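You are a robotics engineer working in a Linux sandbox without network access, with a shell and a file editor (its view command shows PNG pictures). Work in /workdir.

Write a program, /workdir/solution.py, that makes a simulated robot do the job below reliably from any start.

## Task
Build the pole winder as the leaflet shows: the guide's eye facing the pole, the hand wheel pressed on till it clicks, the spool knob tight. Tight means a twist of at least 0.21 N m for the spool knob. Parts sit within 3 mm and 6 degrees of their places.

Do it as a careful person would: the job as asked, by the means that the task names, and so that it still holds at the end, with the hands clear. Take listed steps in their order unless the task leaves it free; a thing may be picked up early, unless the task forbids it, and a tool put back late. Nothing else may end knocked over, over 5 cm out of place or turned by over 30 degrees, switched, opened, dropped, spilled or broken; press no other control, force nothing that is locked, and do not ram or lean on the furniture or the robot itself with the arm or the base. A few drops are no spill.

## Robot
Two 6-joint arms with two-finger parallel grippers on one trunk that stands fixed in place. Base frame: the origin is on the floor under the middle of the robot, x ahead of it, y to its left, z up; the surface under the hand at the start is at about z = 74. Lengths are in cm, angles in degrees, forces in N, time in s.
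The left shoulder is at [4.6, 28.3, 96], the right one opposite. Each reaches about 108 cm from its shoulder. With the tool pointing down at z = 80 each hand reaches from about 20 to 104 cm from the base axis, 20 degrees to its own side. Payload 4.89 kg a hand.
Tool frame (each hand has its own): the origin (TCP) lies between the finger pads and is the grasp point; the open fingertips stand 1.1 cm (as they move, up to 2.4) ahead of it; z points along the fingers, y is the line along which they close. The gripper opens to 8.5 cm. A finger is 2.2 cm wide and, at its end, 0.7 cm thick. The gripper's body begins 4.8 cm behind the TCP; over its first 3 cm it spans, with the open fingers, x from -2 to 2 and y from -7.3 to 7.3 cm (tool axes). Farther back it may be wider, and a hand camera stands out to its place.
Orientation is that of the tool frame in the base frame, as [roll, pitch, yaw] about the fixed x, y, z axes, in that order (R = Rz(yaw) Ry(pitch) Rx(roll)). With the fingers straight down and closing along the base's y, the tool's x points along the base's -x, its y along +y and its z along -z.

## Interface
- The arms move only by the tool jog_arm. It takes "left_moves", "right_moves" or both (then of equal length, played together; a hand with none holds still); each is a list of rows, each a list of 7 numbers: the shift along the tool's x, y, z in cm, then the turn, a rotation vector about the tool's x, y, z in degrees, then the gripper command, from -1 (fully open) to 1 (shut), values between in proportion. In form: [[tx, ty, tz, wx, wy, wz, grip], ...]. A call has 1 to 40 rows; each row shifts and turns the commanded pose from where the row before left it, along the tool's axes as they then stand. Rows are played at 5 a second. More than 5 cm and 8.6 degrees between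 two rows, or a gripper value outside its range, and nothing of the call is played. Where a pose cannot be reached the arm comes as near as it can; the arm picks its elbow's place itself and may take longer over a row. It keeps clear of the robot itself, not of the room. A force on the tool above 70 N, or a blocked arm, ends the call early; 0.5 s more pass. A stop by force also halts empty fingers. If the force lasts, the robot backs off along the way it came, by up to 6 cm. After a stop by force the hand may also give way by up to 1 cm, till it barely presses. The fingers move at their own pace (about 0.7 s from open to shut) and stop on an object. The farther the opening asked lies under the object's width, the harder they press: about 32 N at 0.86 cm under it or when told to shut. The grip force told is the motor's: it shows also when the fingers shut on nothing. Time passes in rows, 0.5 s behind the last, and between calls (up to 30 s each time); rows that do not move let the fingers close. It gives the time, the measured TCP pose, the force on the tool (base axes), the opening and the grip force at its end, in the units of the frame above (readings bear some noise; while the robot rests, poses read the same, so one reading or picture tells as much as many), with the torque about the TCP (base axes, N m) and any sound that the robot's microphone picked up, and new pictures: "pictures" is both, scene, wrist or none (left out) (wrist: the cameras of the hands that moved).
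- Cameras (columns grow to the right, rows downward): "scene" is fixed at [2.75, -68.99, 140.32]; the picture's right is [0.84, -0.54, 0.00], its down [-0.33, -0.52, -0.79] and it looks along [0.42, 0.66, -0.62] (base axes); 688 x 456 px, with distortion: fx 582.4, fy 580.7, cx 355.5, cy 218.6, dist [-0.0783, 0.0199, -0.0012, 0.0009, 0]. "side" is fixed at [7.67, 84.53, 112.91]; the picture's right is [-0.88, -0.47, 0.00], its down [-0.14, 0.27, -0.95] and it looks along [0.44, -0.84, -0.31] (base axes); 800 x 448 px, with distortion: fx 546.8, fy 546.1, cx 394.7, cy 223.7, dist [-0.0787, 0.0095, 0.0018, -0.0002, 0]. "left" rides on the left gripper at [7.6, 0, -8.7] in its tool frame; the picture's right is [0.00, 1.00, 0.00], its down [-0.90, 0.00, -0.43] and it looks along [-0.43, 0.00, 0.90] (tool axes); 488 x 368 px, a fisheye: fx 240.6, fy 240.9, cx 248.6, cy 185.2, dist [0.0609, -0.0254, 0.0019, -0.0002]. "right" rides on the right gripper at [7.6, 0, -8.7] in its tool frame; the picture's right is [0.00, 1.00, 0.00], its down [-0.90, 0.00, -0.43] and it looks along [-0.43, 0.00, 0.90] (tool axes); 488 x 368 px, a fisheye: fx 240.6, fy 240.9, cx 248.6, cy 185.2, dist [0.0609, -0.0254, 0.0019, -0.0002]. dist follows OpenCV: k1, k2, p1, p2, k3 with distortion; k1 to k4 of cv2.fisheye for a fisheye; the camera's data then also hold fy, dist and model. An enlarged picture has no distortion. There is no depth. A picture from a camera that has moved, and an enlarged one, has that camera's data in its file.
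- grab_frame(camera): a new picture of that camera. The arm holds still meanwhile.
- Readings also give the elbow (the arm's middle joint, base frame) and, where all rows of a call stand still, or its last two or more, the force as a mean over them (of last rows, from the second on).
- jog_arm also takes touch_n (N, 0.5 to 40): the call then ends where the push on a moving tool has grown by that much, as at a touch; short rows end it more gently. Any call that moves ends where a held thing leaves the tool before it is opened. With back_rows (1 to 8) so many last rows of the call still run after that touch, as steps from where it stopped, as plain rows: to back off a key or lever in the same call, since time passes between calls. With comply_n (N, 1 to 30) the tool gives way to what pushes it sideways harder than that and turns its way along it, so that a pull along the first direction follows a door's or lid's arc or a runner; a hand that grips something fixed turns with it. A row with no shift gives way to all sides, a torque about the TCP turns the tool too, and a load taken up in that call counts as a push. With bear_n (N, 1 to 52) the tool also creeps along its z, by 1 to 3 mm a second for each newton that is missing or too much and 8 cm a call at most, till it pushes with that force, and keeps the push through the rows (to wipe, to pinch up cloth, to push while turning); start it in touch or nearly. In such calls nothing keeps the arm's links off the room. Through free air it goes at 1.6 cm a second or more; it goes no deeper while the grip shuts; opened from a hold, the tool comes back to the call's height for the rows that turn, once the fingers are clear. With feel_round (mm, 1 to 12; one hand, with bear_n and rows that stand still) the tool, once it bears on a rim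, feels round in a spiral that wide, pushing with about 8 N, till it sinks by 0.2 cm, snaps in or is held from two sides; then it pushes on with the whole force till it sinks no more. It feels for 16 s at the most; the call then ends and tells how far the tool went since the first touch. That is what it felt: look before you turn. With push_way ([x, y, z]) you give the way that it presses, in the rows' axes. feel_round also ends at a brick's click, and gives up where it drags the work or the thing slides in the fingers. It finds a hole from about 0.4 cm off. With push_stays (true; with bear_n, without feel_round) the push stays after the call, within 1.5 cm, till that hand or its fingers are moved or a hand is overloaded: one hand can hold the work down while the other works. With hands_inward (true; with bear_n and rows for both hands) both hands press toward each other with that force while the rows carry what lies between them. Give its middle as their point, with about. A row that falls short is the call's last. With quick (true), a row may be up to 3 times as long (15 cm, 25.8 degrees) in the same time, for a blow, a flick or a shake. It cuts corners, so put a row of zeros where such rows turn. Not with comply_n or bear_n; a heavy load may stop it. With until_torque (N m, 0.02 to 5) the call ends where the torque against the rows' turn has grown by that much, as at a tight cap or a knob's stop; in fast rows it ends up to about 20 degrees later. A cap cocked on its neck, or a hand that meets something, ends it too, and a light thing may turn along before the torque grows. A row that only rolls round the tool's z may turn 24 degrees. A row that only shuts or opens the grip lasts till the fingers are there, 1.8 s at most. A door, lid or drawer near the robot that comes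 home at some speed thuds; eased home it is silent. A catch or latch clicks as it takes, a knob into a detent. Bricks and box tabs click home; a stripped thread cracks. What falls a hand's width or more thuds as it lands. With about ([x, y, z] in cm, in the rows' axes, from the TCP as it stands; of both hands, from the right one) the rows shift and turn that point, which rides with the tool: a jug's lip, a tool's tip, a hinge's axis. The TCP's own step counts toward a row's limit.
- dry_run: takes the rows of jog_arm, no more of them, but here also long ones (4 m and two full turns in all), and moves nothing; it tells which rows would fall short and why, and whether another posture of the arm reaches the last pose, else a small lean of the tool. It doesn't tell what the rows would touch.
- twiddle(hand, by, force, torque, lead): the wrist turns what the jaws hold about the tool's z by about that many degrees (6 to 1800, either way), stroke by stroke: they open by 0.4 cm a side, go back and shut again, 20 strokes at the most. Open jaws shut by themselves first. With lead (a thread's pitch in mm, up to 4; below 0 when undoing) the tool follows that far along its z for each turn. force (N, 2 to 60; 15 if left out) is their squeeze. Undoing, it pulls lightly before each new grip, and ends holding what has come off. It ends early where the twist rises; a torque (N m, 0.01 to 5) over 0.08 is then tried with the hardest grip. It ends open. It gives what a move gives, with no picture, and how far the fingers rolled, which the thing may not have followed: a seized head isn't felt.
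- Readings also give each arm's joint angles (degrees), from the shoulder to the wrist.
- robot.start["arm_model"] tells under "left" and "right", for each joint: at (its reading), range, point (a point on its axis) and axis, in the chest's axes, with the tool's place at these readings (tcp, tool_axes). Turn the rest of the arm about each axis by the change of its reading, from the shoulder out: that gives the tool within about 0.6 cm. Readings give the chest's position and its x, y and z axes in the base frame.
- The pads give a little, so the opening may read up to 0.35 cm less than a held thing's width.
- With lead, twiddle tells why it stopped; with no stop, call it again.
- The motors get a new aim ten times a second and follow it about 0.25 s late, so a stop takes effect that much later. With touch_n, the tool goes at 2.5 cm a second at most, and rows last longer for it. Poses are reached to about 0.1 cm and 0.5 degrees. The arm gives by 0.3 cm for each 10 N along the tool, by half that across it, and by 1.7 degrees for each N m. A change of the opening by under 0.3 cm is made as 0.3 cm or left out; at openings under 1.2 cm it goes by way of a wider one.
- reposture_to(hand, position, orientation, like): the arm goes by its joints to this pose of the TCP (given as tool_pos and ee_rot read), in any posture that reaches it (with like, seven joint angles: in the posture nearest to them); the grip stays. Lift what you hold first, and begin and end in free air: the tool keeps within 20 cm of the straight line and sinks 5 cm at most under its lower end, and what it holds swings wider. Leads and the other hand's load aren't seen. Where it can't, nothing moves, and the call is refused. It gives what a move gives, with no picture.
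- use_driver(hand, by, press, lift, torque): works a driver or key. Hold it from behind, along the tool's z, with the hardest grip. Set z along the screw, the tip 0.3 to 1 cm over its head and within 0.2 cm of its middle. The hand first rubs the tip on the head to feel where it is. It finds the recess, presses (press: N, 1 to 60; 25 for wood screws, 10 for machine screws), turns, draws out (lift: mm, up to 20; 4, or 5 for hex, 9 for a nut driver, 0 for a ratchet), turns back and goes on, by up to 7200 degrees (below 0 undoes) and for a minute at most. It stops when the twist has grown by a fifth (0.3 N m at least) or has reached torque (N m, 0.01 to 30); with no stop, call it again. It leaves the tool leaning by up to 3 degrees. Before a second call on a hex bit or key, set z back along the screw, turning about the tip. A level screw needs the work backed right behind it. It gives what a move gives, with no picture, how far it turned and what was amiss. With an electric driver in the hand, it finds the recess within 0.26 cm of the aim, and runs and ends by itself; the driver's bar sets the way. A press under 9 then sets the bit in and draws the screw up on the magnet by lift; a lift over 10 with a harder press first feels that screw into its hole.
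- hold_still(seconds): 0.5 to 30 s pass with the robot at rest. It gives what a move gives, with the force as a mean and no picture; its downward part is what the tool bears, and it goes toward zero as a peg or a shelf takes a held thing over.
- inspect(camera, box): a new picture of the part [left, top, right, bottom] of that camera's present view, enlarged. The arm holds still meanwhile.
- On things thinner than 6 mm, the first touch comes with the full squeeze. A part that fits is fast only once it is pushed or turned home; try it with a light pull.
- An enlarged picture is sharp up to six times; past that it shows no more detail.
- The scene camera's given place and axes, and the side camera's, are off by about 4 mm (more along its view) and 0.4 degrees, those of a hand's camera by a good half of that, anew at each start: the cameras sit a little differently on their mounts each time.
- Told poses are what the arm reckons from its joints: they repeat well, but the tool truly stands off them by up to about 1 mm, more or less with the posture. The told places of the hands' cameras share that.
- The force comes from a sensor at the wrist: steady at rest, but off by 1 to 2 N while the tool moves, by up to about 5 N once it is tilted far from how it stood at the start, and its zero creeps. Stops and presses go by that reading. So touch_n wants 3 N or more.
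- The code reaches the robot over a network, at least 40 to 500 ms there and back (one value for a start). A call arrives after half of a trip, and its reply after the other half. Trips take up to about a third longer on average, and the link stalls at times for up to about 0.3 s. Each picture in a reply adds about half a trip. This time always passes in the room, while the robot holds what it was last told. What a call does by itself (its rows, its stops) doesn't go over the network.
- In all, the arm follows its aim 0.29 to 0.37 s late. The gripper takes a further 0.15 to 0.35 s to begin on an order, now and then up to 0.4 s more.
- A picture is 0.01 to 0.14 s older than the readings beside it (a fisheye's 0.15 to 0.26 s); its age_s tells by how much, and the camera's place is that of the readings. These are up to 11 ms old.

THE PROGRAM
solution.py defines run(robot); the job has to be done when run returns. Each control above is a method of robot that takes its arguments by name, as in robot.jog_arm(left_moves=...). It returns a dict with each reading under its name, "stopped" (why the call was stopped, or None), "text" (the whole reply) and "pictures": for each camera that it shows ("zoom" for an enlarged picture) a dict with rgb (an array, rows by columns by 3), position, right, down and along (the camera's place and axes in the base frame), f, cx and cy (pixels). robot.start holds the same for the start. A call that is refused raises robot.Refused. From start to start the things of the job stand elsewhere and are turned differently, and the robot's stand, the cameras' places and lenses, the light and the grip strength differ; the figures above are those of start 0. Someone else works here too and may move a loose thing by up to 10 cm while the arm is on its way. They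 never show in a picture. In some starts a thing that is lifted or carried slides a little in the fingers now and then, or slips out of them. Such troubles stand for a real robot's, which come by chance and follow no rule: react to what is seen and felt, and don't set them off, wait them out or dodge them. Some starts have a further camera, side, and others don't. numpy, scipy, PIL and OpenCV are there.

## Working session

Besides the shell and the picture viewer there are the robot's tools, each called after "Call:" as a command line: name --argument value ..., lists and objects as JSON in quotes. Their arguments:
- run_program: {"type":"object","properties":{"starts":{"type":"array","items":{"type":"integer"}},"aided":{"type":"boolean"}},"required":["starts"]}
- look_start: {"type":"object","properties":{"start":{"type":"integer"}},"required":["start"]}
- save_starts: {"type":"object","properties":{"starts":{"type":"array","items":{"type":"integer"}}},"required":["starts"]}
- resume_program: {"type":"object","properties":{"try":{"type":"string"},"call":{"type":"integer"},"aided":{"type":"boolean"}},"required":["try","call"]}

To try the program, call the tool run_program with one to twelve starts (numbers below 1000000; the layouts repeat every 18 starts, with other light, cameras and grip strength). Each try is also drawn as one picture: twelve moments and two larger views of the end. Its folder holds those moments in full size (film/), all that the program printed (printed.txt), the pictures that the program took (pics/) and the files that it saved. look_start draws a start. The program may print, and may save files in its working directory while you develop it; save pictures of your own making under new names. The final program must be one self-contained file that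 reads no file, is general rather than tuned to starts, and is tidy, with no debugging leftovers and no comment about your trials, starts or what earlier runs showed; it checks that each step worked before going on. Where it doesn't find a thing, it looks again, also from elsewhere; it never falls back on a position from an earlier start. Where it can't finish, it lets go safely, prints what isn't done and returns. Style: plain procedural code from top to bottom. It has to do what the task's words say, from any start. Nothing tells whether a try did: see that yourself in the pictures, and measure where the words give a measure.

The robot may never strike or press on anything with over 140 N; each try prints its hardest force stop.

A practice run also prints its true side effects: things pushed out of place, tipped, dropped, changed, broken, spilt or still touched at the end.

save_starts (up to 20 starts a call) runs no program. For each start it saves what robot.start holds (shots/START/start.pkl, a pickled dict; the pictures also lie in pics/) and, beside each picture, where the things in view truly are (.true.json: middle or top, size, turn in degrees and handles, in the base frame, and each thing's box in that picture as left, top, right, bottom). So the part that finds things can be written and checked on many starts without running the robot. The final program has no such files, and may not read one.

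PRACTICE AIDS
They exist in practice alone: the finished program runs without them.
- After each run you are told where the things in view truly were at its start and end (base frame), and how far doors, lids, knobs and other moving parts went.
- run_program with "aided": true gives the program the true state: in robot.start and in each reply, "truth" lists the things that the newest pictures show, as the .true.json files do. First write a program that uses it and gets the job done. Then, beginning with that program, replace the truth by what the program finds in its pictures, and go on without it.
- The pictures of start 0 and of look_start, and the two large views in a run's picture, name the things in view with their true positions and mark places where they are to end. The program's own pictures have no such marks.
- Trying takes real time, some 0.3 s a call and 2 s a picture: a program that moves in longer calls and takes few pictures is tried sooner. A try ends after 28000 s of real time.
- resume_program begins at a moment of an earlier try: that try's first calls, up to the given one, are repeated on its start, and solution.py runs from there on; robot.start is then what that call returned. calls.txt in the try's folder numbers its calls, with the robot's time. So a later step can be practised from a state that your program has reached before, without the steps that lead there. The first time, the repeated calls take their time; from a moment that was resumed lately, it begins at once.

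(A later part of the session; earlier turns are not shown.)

```bash
cd /workdir && cat src/f_world.py src/g_plan.py
```

```text
# ---------------------------------------------------------------- what is known of the table

things = {}     # name -> pose, of everything that has been found and is not in a hand
fitted = []     # the names of the parts that are home
fastened = []   # the names of the parts that have clicked or come tight
held = {}       # hand -> the "name" of what it holds, its "width" and its "seat", which is its pose in the tool frame
last_seen = {}  # name -> where a part was when it got out of sight
mount = {}      # hand -> how its camera truly stands off the told place
level = {"board": 74 + BOARD_THICK}

STANDING = (1, 1, 0.01, 0.05, 0.05, 10)
ROLLING = (1, 1, 0.2, 0.3, 0.3, 10)
ANY_WAY = (1, 1, 0.5, 10, 10, 10)


def kind_of(name):
    return name.split()[0]


def shape_named(name):
    return SHAPES[kind_of(name)]


def middle_of(name):
    return apply(things[name], shape_named(name)["middle"])


def others_than(*names):
    return [(shape_named(name)["solids"], T) for name, T in things.items() if name not in (*names, "board")]


def overlaps(shape, T, others):
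    """Whether the shape at this pose would be inside one of the others."""
    inner = apply(T, 0.8 * shape["skin"][:, :3] + 0.2 * shape["middle"])
    return any((distance(apply(inverse(P), inner), solids) < 0.05).mean() > 0.15 for solids, P in others)


def is_over(name, T, point, margin=0.0):
    """Whether a point is over the base or the board, which lies at T."""
    return np.all(np.abs((point - T[:3, 3]) @ T[:3, :2]) < SHAPES[name]["size"][:2] / 2 + margin)


def floor_at(point):
    if is_over("base", things["base"], point):
        return level["board"] + BASE_TOP
    return level["board"] - (0 if is_over("board", things["board"], point) else BOARD_THICK)


def coverage(shape, T, pics):
    """The share of the shape that lies in the free view of the pictures."""
    return np.any([unblocked(pic, apply(T, shape["edges"][:, :3]), ()) for pic in pics], axis=0).mean()


def lyings(kind, fallen):
    """The poses, but for shifts and turns on the level, in which a kind of thing may lie, with their spreads."""
    shape, board, table = SHAPES[kind], level["board"], level["board"] - BOARD_THICK
    if kind == "pole":
        return [(resting(shape, ON_BACK, board + up), ROLLING) for up in ((0.45, -0.2) if fallen else (0.45,))]
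    if fallen:
        floors = (board, table, board + BASE_TOP)
        return [(resting(shape, turn, floor), ANY_WAY) for turn in shape["usual"] + shape["fallen"] for floor in floors]
    return [(resting(shape, turn, board), STANDING) if turn == FLAT else (resting(shape, turn, table), ANY_WAY)
            for turn in shape["usual"]]


def may_lie(name, T, fallen):
    """Whether a thing may be found so. As laid out, all is on the board, and askew only on the board's edge;
    a fallen part rests on something before the leaflet."""
    if "board" not in things:
        return name == "base" or is_over("board", T, middle_of("base"), -4)
    board, points = things["board"], apply(T, shape_named(name)["edges"][::5, :3])
    middle = points.mean(0)
    if fallen:
        rests = name == "pole" or abs(points[:, 2].min() - floor_at(middle)) < 1.2
        return rests and apply(inverse(board), middle)[1] < 19
    is_level = np.abs(T[2, :3]).max() > 0.99
    return is_over("board", board, middle, 3) and (is_level or not is_over("board", board, middle, -2.5))


def candidates(name, pics, middle, radius, fallen=False):
    """(quality, pose) of the places within radius of middle where the pictures may show this thing, the best first."""
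    shape, others = shape_named(name), others_than(name)
    found = []
    for lying, spread in lyings(kind_of(name), fallen) if pics else ():
        rough = (T for T in scan(shape, lying, pics, middle, radius) if may_lie(name, T, fallen))
        rough = islice(rough, 100 if fallen else 300)
        rough = islice((T for T in rough if colour_share(shape, T, pics) > 0.3 and not overlaps(shape, T, others)), 50)
        for T in likeliest(shape, rough, pics, others, 3 if fallen else 5):
            for turn in {"base": (FLAT, 180 * Z), "pole": (FLAT, OVER)}.get(name, (FLAT,)):
                fine = fit(shape, T @ pose(turn=turn), pics, spread, COARSE, others)
                match = quality(shape, fine, pics, others) * min(1.25 * coverage(shape, fine, pics), 1)
                is_unlikely = name != "pole" and name not in last_seen and fine[2, 2] < 0.5
                found.append((match - 0.1 * is_unlikely, fine))
    return sorted(found, key=lambda candidate: -candidate[0])


def note(name, T):
    """Notes a thing's pose; what is fitted to the base goes along with it."""
    if name == "base" and name in things:
        for part in fitted:
            things[part] = T @ inverse(things[name]) @ things[part]
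    things[name] = T


def calibrate(pics):
    """Fits the cameras' mounts and the base's pose to pictures of the base from several sides."""
    shape, first = SHAPES["base"], things["base"]
    spread = np.array([0.3, 0.3, 0.4, 0.3, 0.3, 0.3] * 2 + [1, 1, 0.15, 3])
    change = np.zeros(16)

    def unpack(x):
        x = x * spread
        return {hand: pose(*x[6 * k:6 * k + 6].reshape(2, 3)) for k, hand in enumerate(HANDS)}, \
            first @ pose(x[12:15], x[15] * Z)

    def residual(x):
        mounts, T = unpack(x)
        return np.concatenate([x] + [0.2 * misfit(m, T, m["pic"]["told"] @ mounts[m["pic"]["hand"]]) for m in matches])

    for reach in (0.6, 0.5, 0.4, 0.3, 0.3, 0.2, 0.2, 0.15, 0.1, 0.1, 0.1, 0.08, 0.08):
        matches = matches_in(pics, shape, things["base"], reach)
        change = least_squares(residual, change, 1)
        mounts, things["base"] = unpack(change)
        mount.update(mounts)
        for pic in pics:
            pic["T"] = pic["told"] @ mount[pic["hand"]]
    level["board"] = things["base"][2, 3]
    return quality(shape, things["base"], pics)


# ---------------------------------------------------------------- keeping clear of things

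TOUCHING = 100.0


def other_hand(hand):
    return HANDS[1 - HANDS.index(hand)]


def balls_at(hand, joints, carried):
    """For a stack of joint angles: balls that cover the arm and these balls that ride with the tool."""
    tools, arm = arm_at(hand, joints)
    riding = np.tile(carried, (len(tools), 1, 1))
    riding[..., :3] = carried[:, :3] @ tools[:, :3, :3].transpose(0, 2, 1) + tools[:, None, :3, 3]
    return np.concatenate([arm, riding], axis=1)


def carried_by(hand):
    """Balls in the tool frame that cover the gripper as it is now and what it holds."""
    balls = hand_balls(opening(hand))
    if hand in held:
        shape = shape_named(held[hand]["name"])
        points = apply(held[hand]["seat"], np.vstack([shape["skin"][::2, :3], shape["edges"][::4, :3]]))
        balls = np.vstack([balls, np.column_stack([points, np.zeros(len(points))])])
    return balls


def arm_solids(hand):
    balls = balls_at(hand, joints_for(hand, tool(hand)[None]), hand_balls(opening(hand)))[0]
    return np.array([rod(BLACK, r, (z - r, z + r), x, y) for x, y, z, r in balls if r > 1.2])


def side_wall(hand):
    """How far out to its side an arm may go: a little past the board's end, for furniture may stand beyond."""
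    side, board = side_of(hand), things.get("board", pose(turn=-90 * Z))
    shoulder = apply(inverse(board), SHOULDER * [1, side, 1])
    limit = max(SHAPES["board"]["size"][0] / 2 + 19, 17 - side * shoulder[0])
    return np.array([box(SLATE, (-side * limit, -side * 300), 300, 300)]), board


def obstacles(hand, *skipped):
    """What this arm must not touch, as (solids, pose). The leaflet leans somewhere behind the board."""
    table = level["board"] - BOARD_THICK
    room = [box(SLATE, 300, 300, (0, table)), box(BLACK, (-20, 19), 62, (0, 82)), box(BLACK, (-20, 11), 12, (0, 170))]
    fixed = [(np.array([solid]), np.eye(4)) for solid in room]
    fixed += [side_wall(hand), (arm_solids(other_hand(hand)), np.eye(4))]
    if "board" not in things:
        return fixed + [(np.array([box(SLATE, (35, 300), 300, (0, table + 27))]), np.eye(4))]
    board = things["board"]
    leaflet = np.array([box(WHITE, 38, (0, 30), (-12, 0))]), board @ pose((0, 16, -BOARD_THICK), 62 * X)
    wall = np.array([box(WHITE, 300, (40, 300), (0, 300))]), board
    return fixed + [leaflet, wall, (SHAPES["board"]["solids"], board), *others_than(*skipped)]


def crowding(balls, about, berth=0.3):
    """For a stack of sets of balls: a cost that grows as they come near the obstacles about them."""
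    flat = balls.reshape(-1, 4)
    wanted = berth + 0.5 * flat[:, 3]
    cost = np.zeros(len(balls))
    for solids, T in about:
        local = apply(inverse(T), flat[:, :3])
        low, high = (solids[:, :3] - solids[:, 3:6]).min(0), (solids[:, :3] + solids[:, 3:6]).max(0)
        near = np.maximum(low - local, local - high).max(1) < flat[:, 3] + wanted
        room, each = distance(local[near], solids) - flat[near, 3], np.zeros(len(flat))
        each[near] = np.maximum(1 - room / wanted[near], 0) ** 2 + TOUCHING * (room < 0.05 + 0.12 * flat[near, 3])
        cost += each.reshape(balls.shape[:2]).max(1)
    return cost


def pose_costs(hand, tools, carried, about, berth=0.3):
    """For a stack of tool poses: how awkward each is for the arm; infinite if out of reach or touching something."""
    joints = joints_for(hand, tools)
    room = joint_room(joints)
    cost = np.where(room > 0, np.maximum(1 - room / 20, 0) ** 2, np.inf)
    if (room > 0).any():
        cost[room > 0] += crowding(balls_at(hand, joints[room > 0], carried), about, berth)
    return np.where(cost < TOUCHING, cost, np.inf)


def has_room(hand, tools, width, *skipped):
    """Whether the hand, opened so far, would touch nothing in any of these poses."""
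    tight = hand_balls(width) * [1, 1, 1, 0.85]
    return np.isfinite(pose_costs(hand, np.array(tools), tight, obstacles(hand, *skipped))).all()


def route(hand, goal):
    """Tool poses that lead to the goal, by even turns of the joints and as high as need be; None if none do."""
    tools = np.array([tool(hand), goal])
    ends = joints_for(hand, tools)
    if np.isnan(ends).any() or joint_room(ends)[1] < 0:
        return None
    about = obstacles(hand)
    out = np.linalg.norm(tools[:, :2, 3] - SHOULDER[:2] * [1, side_of(hand)], axis=1)
    routes = []
    for height in level["board"] + np.array([16, 21, 27, 34, 42, 0]):
        raised = ends - np.degrees(np.maximum(height - tools[:, 2, 3], 0) / out)[:, None] * [0, 1, 0, 1, 0, 0]
        stops = [ends[0], *raised, ends[1]]
        joints = np.vstack([np.linspace(a, b, int(np.abs((b - a) / [1, 1, 1, 2, 2, 4]).max() / 1.2) + 2)[1:]
                            for a, b in zip(stops, stops[1:])])
        cost = crowding(balls_at(hand, joints, carried_by(hand)), about, 2.5)
        if np.all(cost[np.argmax(cost < TOUCHING):] < TOUCHING) and not (routes and height == level["board"]):
            routes.append((cost.sum() + 0.06 * len(joints), len(routes), joints))
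    return arm_at(hand, min(routes)[2])[0] if routes else None


# ---------------------------------------------------------------- choosing how to take and bring a part

# The lines along which the fingers may close on a part, the best first: a point, a direction and the width there.
GRIP_LINES = {
    "upright": [((0, 0, 8.0), Y, 5.6), ((0, 0, 6.8), X, 2.2)],
    "pan": [((x, 0, 1.5), Y, 5.6) for x in (0, 4, -4)],
    "bearing": [((0, 0, 1.0), X, 2.94), ((1.3, 0, 1.09), Y, 3.38)],
    "pole": [((0, 0, z), Y, 5.0) for z in (0.2, -3)],
    "keeper": [((0, 0, 0.8), Y, 5.6), ((0, 0, 0.8), X, 2.2)],
    "wheel": [((0, 0, 2.25), Y, 5.56)],
    "pad": [((0, 0, 0.75), Y, 4.0)],
    "spool": [((0, 0, 4.4), Y, 4.4)],
    "knob": [((0, 0, 1.15), Y, 3.14)],
    "guide": [((0, 0, 6.2), Y, 1.6), ((0, 0, 3.8), X, 1.6)],
}
# Where on a finger's pad that line may end: how far from the fingertip, and how far beside the pad's middle.
ON_PAD = [(1.6, 0), (1.0, 0), (0.55, 0), (0.25, 0), (0.25, -0.85), (0.25, 0.85)]
SLACK = 1.2         # how much wider than a part the fingers open
HOVER = 9.0         # from how far back the hand looks at a part that it is about to take
STAND_OFF = 1.5     # how far a held part waits before its seat while it is looked at
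RETREAT = 5.0       # how far the hand draws back from a part that it has let go


def grips_of(kind):
    """The ways to hold a part: tool poses in its own frame, with the width and a cost for each."""
    shape = SHAPES[kind]
    if "grips" not in shape:
        grips = []
        for rank, (point, across, width) in enumerate(GRIP_LINES[kind]):
            for y, swing, (depth, aside) in product((across, -across), range(0, 360, 15), ON_PAD):
                z = apply(pose(turn=swing * across), -Z)
                T = pose(point + (depth - fingertip(width)) * z + aside * np.cross(y, z))
                T[:3, :3] = np.column_stack([np.cross(y, z), y, z])
                if crowding(hand_balls(width + 0.4)[None], [(shape["solids"], inverse(T))])[0] < TOUCHING:
                    grips.append((T, width, 0.7 * rank + 0.5 / depth + 2 * abs(aside)))
        shape["grips"] = [np.array(column) for column in zip(*grips)]
    return shape["grips"]


def likenesses(kind):
    """The turns that leave a part as it was."""
    shape = SHAPES[kind]
    turns = [pose(turn=yaw * Z) for yaw in range(0, 360, shape["spin"] or 15)]
    if kind in ("keeper", "pad", "spool"):
        turns += [T @ pose(2 * shape["middle"], OVER) for T in turns]
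    return np.array(turns)


def access(hand, name, T, way=Z, lift=6.0, retreat=HOVER):
    """For each grip on a part at T: the least cost, and the likeness that gives it.

    The open hand must be free to come and go by retreat along its fingers, the shut one by lift along way.
    """
    about = obstacles(hand, name)
    grips, widths, _ = grips_of(kind_of(name))
    turns = likenesses(kind_of(name))
    tools = (T @ turns)[:, None] @ grips
    tilt = np.degrees(np.arccos(np.clip(-tools[..., 2, 2], -1, 1)))
    across = np.maximum(-side_of(hand) * (tools[..., 1, 3] - 20 * tools[..., 1, 2]), 0)
    cost = np.where(tilt < 66, (tilt / 35) ** 2 + (across / 40) ** 2, np.inf)
    for width in set(widths):
        for back, out in ((0, 0), (2, 0), (4, 0), (retreat, 0), (0, 0.01), (0, lift / 2), (0, lift)):
            able = np.isfinite(cost) & (widths == width)
            fingers = hand_balls(width + (0.1 if out else SLACK))
            cost[able] += pose_costs(hand, shifted(tools[able] @ pose(-back * Z), out * way), fingers, about) / 2
    able = np.isfinite(cost)
    if able.any():
        sight = np.linspace((7.6, 0, -8.7, 0), (0, 0, 5, 0), 12)
        joints = joints_for(hand, shifted(tools[able], lift * way))
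        cost[able] += crowding(balls_at(hand, joints, sight)[:, -12:], about).clip(max=1)
    return cost.min(0), turns[cost.argmin(0)]


def best_carry(kind, takes, puts, straight=False):
    """The best hand and grip that suit both ends of a carry, given each hand's access there; None if none do."""
    grips, widths, costs = grips_of(kind)
    costs = np.where(straight & ((grips[:, 2, 2] > -0.99) | (np.abs(grips[:, 0, 3]) > 0.1)), np.inf, costs)
    totals = {hand: costs + takes[hand][0] + puts[hand][0] for hand in puts}
    hand = min(totals, key=lambda hand: totals[hand].min())
    k = totals[hand].argmin()
    if np.isinf(totals[hand][k]):
        return None
    return dict(hand=hand, width=widths[k], cost=totals[hand][k], grip=grips[k], take=takes[hand][1][k],
                put=puts[hand][1][k])


def spare_places(name, near):
    """Poses in which a part could stand on a free spot of the board, the likeliest to serve first."""
    shape, others = shape_named(name), others_than(name)
    spots = apply(things["board"], [(x, y, 1) for x in range(-38, 39, 2) for y in range(-11, 12, 2)])
    room = np.min([distance(apply(inverse(T), spots), solids) for solids, T in others_than()], axis=0)
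    merit = np.minimum(room - shape["size"][:2].min() / 2, 4) - 0.1 * np.linalg.norm(spots - near, axis=1)
    best = []
    for _ in range(7):
        best.append(spots[merit.argmax()])
        merit[np.linalg.norm(spots - best[-1], axis=1) < 7] = -np.inf
    for turn in [turn for turn in shape["usual"] + shape["fallen"] if turn in (FLAT, ON_BACK, ON_SIDE)]:
        for yaw, spot in product((0,) if shape["spin"] == 0 and turn == FLAT else (0, 90, 180, 270, 45, 135), best):
            T = pose((*spot[:2], 0), yaw * Z) @ resting(shape, turn, level["board"])
            skin_balls = np.column_stack([apply(T, shape["skin"][:, :3]), np.full(len(shape["skin"]), 0.6)])
            if crowding(skin_balls[None], others)[0] < TOUCHING:
                yield T


def plan_carry(name, goal, way, depth, hands):
    """How to bring a part to its goal or, where no grip suits both ends, to a "spare" place from which one does.
    A fallen part may first be laid down in such a way that it can be set upright. None if there is no way."""
    kind, straight = kind_of(name), name == "knob"
    takes = {hand: access(hand, name, things[name]) for hand in HANDS}
    puts = {hand: access(hand, name, goal, way, depth + STAND_OFF, RETREAT) for hand in hands}
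    direct = best_carry(kind, takes, puts, straight)
    if direct or not all(any(np.isfinite(cost).any() for cost, _ in ends.values()) for ends in (takes, puts)):
        return direct
    plans = []
    for spare in spare_places(name, (goal[:3, 3] + middle_of(name)) / 2):
        there = {hand: access(hand, name, spare) for hand in HANDS}
        first, second = best_carry(kind, takes, there), best_carry(kind, there, puts, straight)
        if first and not second and max(things[name][2, 2], spare[2, 2]) < 0.5:
            first["cost"] += 5
            upright = pose((*spare[:2, 3], level["board"]))
            second = best_carry(kind, there, {hand: access(hand, name, upright) for hand in HANDS})
        if first and second:
            plans.append(dict(first, spare=spare, cost=first["cost"] + second["cost"]))
        if len(plans) == 10:
            break
    return min(plans, key=lambda plan: plan["cost"], default=None)
```

```bash
cd /workdir && cat src/h_look.py src/j_job.py
```

```text
# ---------------------------------------------------------------- moving about and looking

def travel(hand, goal):
    """Brings the tool to the goal round everything known; False if it didn't get there."""
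    poses = route(hand, goal)
    return poses is not None and move(hand, list(poses), 4.5)


def park(hand):
    """Takes a hand up and out to its side."""
    spots = [(44, 48), (44, 43), (34, 38), (52, 38), (34, 34), (34, 30)]
    goals = np.array([pose((x, side_of(hand) * y, 112), 180 * Y) for x, y in spots])
    costs = pose_costs(hand, goals, carried_by(hand), obstacles(hand)) + 0.5 * np.arange(len(goals))
    goals = goals[np.argsort(costs)[:np.isfinite(costs).sum()]]
    for _ in range(2):
        if any(gap(tool(hand), goal)[0] < 3 or travel(hand, goal) for goal in goals):
            return
        move(hand, [shifted(tool(hand), np.clip(112 - tool(hand)[2, 3], 0, 8) * Z)], touch_n=15)


def camera_pose(pic):
    u, _, v = np.linalg.svd(np.column_stack([pic["right"], pic["down"], pic["along"]]))
    T = pose(pic["position"])
    T[:3, :3] = u @ v
    return T


def picture(hand, points):
    """An enlarged picture, from where the hand's camera is, that takes in these points."""
    lens = link["robot"].start["pictures"][hand]
    v = apply(inverse(tool(hand) @ CAMERA), points)
    aside = np.linalg.norm(v[:, :2], axis=1, keepdims=True) + 1e-9
    off = np.arctan2(aside, v[:, 2:])
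    pixels = [lens["cx"], lens["cy"]] + lens["f"] * off * (1 + lens["dist"][0] * off ** 2) * v[:, :2] / aside
    size = np.array(lens["rgb"].shape[1::-1]) - 1
    low, high = np.clip([pixels.min(0), pixels.max(0)], 0, size)
    half = np.clip((high - low).max() / 2 + 5, 42, 140)
    middle = np.clip((low + high) / 2, half, size - half)
    pic = call("inspect", camera=hand, box=[int(p) for p in (*(middle - half), *(middle + half))])["pictures"]["zoom"]
    pic.update(hand=hand, told=camera_pose(pic), fingers=[(finger_solids(opening(h)), tool(h)) for h in HANDS])
    pic["T"] = pic["told"] @ mount[hand]
    return pic


def around(point, radius):
    """Points of a level ring about the point."""
    return point + radius * ring(0.2, 0)[:, :3] / 0.2


def points_of(name, T, margin=0.0):
    """Points that span a thing at this pose, with a margin."""
    shape = shape_named(name)
    points = apply(T, shape["skin"][::1 + len(shape["skin"]) // 40, :3])
    corners = apply(T, shape["middle"] + (shape["size"] / 2 + margin) * list(product(SIDES, repeat=3)))
    return np.vstack([points, corners]) if margin else points


def take_view(hand, points, far, earlier=(), subject=()):
    """Aims the hand's camera at the points from far off, from a new side that shows the subject; False if it can't.
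    Without a subject the hand stays higher than any loose part."""
    middle = (points.min(0) + points.max(0)) / 2
    screens = [(finger_solids(opening(other_hand(hand))), tool(other_hand(hand))), *others_than()]
    tools, costs = [], []
    for tilt, azimuth in [(0, 0), *product((18, 36, 52), range(0, 360, 30))]:
        view = pose(middle, azimuth * Z) @ pose(turn=(180 - tilt) * Y) @ pose(-far * Z)
        unseen = np.any([hidden(apply(inverse(T), subject), apply(inverse(T), view[:3, 3]), solids)
                         for solids, T in screens], axis=0).mean() if len(subject) else 0
        alike = [np.exp(-(angle(pic["T"][:3, 3] - middle, -view[:3, 2]) / 40) ** 2) for pic in earlier]
        for roll in range(0, 360, 45):
            tools.append(view @ pose(turn=roll * Z) @ pose(turn=8 * Y) @ pose(-CAMERA[:3, 3]))
            costs.append(4 * unseen + 3 * sum(alike) + (tilt / 60) ** 2 + gap(tool(hand), tools[-1])[1] / 300)
    unknown = [] if len(subject) else [(np.array([box(SLATE, (25, 300), 300, (0, level["board"] + 12))]), np.eye(4))]
    costs = costs + pose_costs(hand, np.array(tools), carried_by(hand), obstacles(hand) + unknown, 3.0)
    return any(travel(hand, tools[k]) for k in np.argsort(costs)[:8] if np.isfinite(costs[k]))


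def look(hand, points, far, earlier=()):
    """Pictures (one or none) of the points from a new side."""
    return [picture(hand, points)] if take_view(hand, points, far, earlier) else []


def look_over(spot, radius, far, earlier=()):
    """Pictures (one or none) of the table about a spot, by the nearer hand that is free."""
    for hand in sorted(set(HANDS) - set(held), key=lambda hand: -side_of(hand) * spot[1]):
        if other_hand(hand) not in held:
            park(other_hand(hand))
        pics = look(hand, around(spot, radius), far, earlier)
        if pics:
            return pics
    return []


def two_looks(spot, radius, far):
    first = look_over(spot, radius, far)
    return first + look_over(spot, radius, far, first)


def detect(name, pics, middle, radius, fallen=False):
    """Notes where the pictures show a thing, after a closer look if they leave doubt; False if they don't show it."""
    shape, checked = shape_named(name), []
    for match, T in candidates(name, pics, middle, radius, fallen):
        spot = apply(T, shape["middle"])
        if match < FAINT or len(checked) == 4:
            break
        if any(np.linalg.norm(spot - other) < 3 for other in checked):
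            continue
        checked.append(spot)
        if match < (1 if fallen else CLEAR):
            closer = two_looks(spot, shape["size"].max() / 2 + 3, 32)
            match, T = [*candidates(name, closer, spot, 3, fallen), (0, T)][0]
        if match > (CLEAR + CONVINCING) / 2:
            note(name, T)
            return True
    return False


def board_spots():
    return apply(things["board"], [(x, 0, 2) for x in (-32, -11, 11, 32)])


def find_board(pics):
    """Looks about the base for the board, adding to the pictures; False if it doesn't show."""
    for x, y in ((28, 0), (-28, 0), (36, 12), (-36, 12), (36, -12), (-36, -12)):
        pics += look_over(apply(things["base"], (x, y, 0)), 23, 50)
        found = candidates("board", pics, middle_of("base"), 40) if x < 0 else []
        if found and found[0][0] > CLEAR:
            break
    if not found or found[0][0] < FAINT:
        return False
    board = found[0][1]
    things["board"] = board if board[:2, 1] @ board[:2, 3] > 0 else board @ pose(turn=180 * Z)
    return True


def find_base_and_board():
    """Looks about for the base and the board and calibrates both hand cameras on the base; gives the pictures."""
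    pics = []
    for spot in ((56, 14), (56, -14), (86, 14), (86, -14), (45, 42), (45, -42), (85, 45), (85, -45)):
        pics += look_over(np.array([*spot, level["board"]]), 23, 50)
        if detect("base", pics, (65, 0), np.array([50, 65])):
            break
    if "base" not in things or not find_board(pics):
        return None
    close = []
    for hand in HANDS:
        park(other_hand(hand))
        own = []
        for _ in range(4):
            own += look(hand, around(apply(things["base"], BASE_TOP * Z), 14.5), 36, own)
        close += own
    calibrate(close)
    for pic in pics:
        pic["T"] = pic["told"] @ mount[pic["hand"]]
    things["board"][2, 3] = level["board"]
    things["board"] = fit(SHAPES["board"], things["board"], pics, STANDING, COARSE)
    return pics + close


def survey():
    """Finds the base, the board and the loose parts; False without base and board."""
    pics = find_base_and_board()
    if pics is None:
        return False
    wanted = ("pole", "upright 1", "upright 2", "spool", "wheel", "keeper 1", "keeper 2", "pan", "bearing 1",
              "bearing 2", "pad", "knob", "guide")
    views = [[] for _ in board_spots()]
    for _ in range(3):
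        for spot, earlier in zip(board_spots(), views):
            earlier += look_over(spot, 19, 40, earlier)
        for name in wanted:
            if name not in things:
                detect(name, pics + sum(views, []), middle_of("board"), 52)
            if name == "pole" and name in things and "rest" not in things:
                x, y, _ = things["pole"][:3, 2]
                things["rest"] = pose((*things["pole"][:2, 3], level["board"]), np.degrees(np.arctan2(y, x)) * Z)
        if all(name in things for name in wanted):
            break
    return True


def tell_pole_ends():
    """Looks closely at both ends of the pole, and notes it with its collar at the end that shows one."""
    both, collar = [things["pole"], things["pole"] @ pose(turn=OVER)], SHAPES["collar"]
    pics = [pic for T in both for pic in look_over(apply(T, COLLAR * Z), 7, 28)]
    fits = [fit(SHAPES["pole"], T, pics, ROLLING, COARSE, others_than("pole")) for T in both]
    things["pole"] = max(fits, key=lambda T: quality(collar, T, pics, others_than()))


def search(name, near):
    """Looks for a part that is not where it was: near that place, then all over the board."""
    things.pop(name, None)
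    pics = two_looks(near, 16, 36)
    if detect(name, pics, near, 20, fallen=True):
        return True
    for y in (0, 9, -9):
        for spot in sorted(board_spots() + y * things["board"][:3, 1], key=lambda spot: np.linalg.norm(spot - near)):
            pics += look_over(spot, 21, 44, pics[-1:] if y else ())
        if detect(name, pics, middle_of("board"), 58, fallen=True):
            return True
    return False


# ---------------------------------------------------------------- the job

STEPS = ("upright 1", "upright 2", "pan", "bearing 1", "bearing 2", "pole", "keeper 1", "keeper 2",
         "wheel", "pad", "spool", "knob", "guide")


def place_of(name):
    """A part's place in the winder."""
    kind, number = kind_of(name), name[-1]
    if kind == "pole":
        first, second = (apply(inverse(things["base"]) @ things[f"bearing {k}"], SHAFT_SEAT * Z) for k in (1, 2))
        return dict(support="base", pose=pose((first + second) / 2, 90 * np.cross(Z, unit(second - first))), depth=3.0)
    support, at, mouth = {
        "upright": ("base", (UPRIGHT_AT if number == "2" else -UPRIGHT_AT, POLE_LINE, SOCKET_FLOOR), BASE_TOP),
        "pan": ("base", (0, POLE_LINE, BASE_TOP), 3.2),
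        "bearing": (f"upright {number}", (0, 0, NOTCH), PRONG_TOP),
        "keeper": (f"upright {number}", (0, 0, PRONG_TOP), 10.78),
        "wheel": ("pole", (0, 0, COLLAR), SHAFT_END),
        "pad": ("base", (*POST_AT, BASE_TOP), POST_TOP),
        "spool": ("base", (*POST_AT, 3.55), POST_TOP),
        "knob": ("base", (*POST_AT, 9.04), POST_TOP),
        "guide": ("base", (*GUIDE_AT, SOCKET_FLOOR), BASE_TOP)}[kind]
    return dict(support=support, pose=pose(at), depth=mouth - at[2])


def find_again(name):
    """Looks for a part afresh: in its place, if it was last seen there, or else wherever it lies."""
    place = place_of(name)
    near = last_seen.get(name, middle_of("base"))
    if np.linalg.norm((near - aim(place)[:3, 3])[:2]) < 4:
        pics = two_looks(aim(place)[:3, 3], max(shape_named(name)["size"].max() / 2, 6), 30)
        pics += look_over(middle_of("base"), 17, 36)
        if sight_placed(name, place, pics):
            return True
    return search(name, near)


def bring(name, good_match):
    """Takes a part and puts it into its place or, on the way there, onto a spare one; False if there is no way."""
    if name == "pole":
        tell_pole_ends()
    for hand in HANDS:
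        park(hand)
    place = place_of(name)
    goal, way = aim(place, LET_FALL.get(name, 0)), way_out(place)
    hands = HANDS if name != "wheel" else ["left" if np.cross(goal[:3, 3], way)[2] > 0 else "right"]
    plan = plan_carry(name, goal, way, place["depth"], hands)
    if plan and take(name, plan, good_match):
        place = on_board_at(plan["spare"]) if "spare" in plan else place
        put(plan["hand"], dict(place, pose=place["pose"] @ plan["put"]))
        if plan["hand"] in held:
            put_aside(plan["hand"])
    return plan is not None and not held


def state_of(name):
    """Whether a part is "home", "part way" in, "loose" or, if it isn't noted, "unseen"."""
    if name not in things:
        return "unseen"
    place = place_of(name)
    things[name] = nearest_likeness(name, things[name], aim(place))
    out, beside, turn = offset(name, place)
    has_clicked = name == "wheel" and name in fastened
    if np.hypot(out, beside) < (0.8 if has_clicked else 0.3) and turn < 5 and (name != "knob" or name in fastened):
        return "home"
    return "part way" if -1 < out < place["depth"] and beside < 0.6 else "loose"


def fit_part(name):
    """Brings one part to its place in the winder, in several goes if need be; False if it can't."""
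    for go in range(8):
        if state_of(name) in ("unseen", "part way") and not find_again(name):
            return False
        if state_of(name) == "home":
            fitted.append(name)
            return True
        stuck = name in fastened or name == "wheel" and state_of(name) == "part way"
        if stuck or go == 7 or not bring(name, (SURE, CONVINCING)[go % 2]):
            return False


def build():
    for name in STEPS:
        if not fit_part(name):
            break
    for hand in HANDS:
        park(hand)


def run(robot):
    link["robot"] = robot
    reading.update(robot.start)
    for hand in HANDS:
        order[hand], mount[hand] = -1.0, np.eye(4)
        move(hand, [shifted(tool(hand), max(110 - tool(hand)[2, 3], 0) * Z)], 4.0)
    if survey():
        build()
    missing = [name for name in STEPS if name not in fitted]
    print("Not done: " + ", ".join(missing) if missing else "The pole winder is built.")
```

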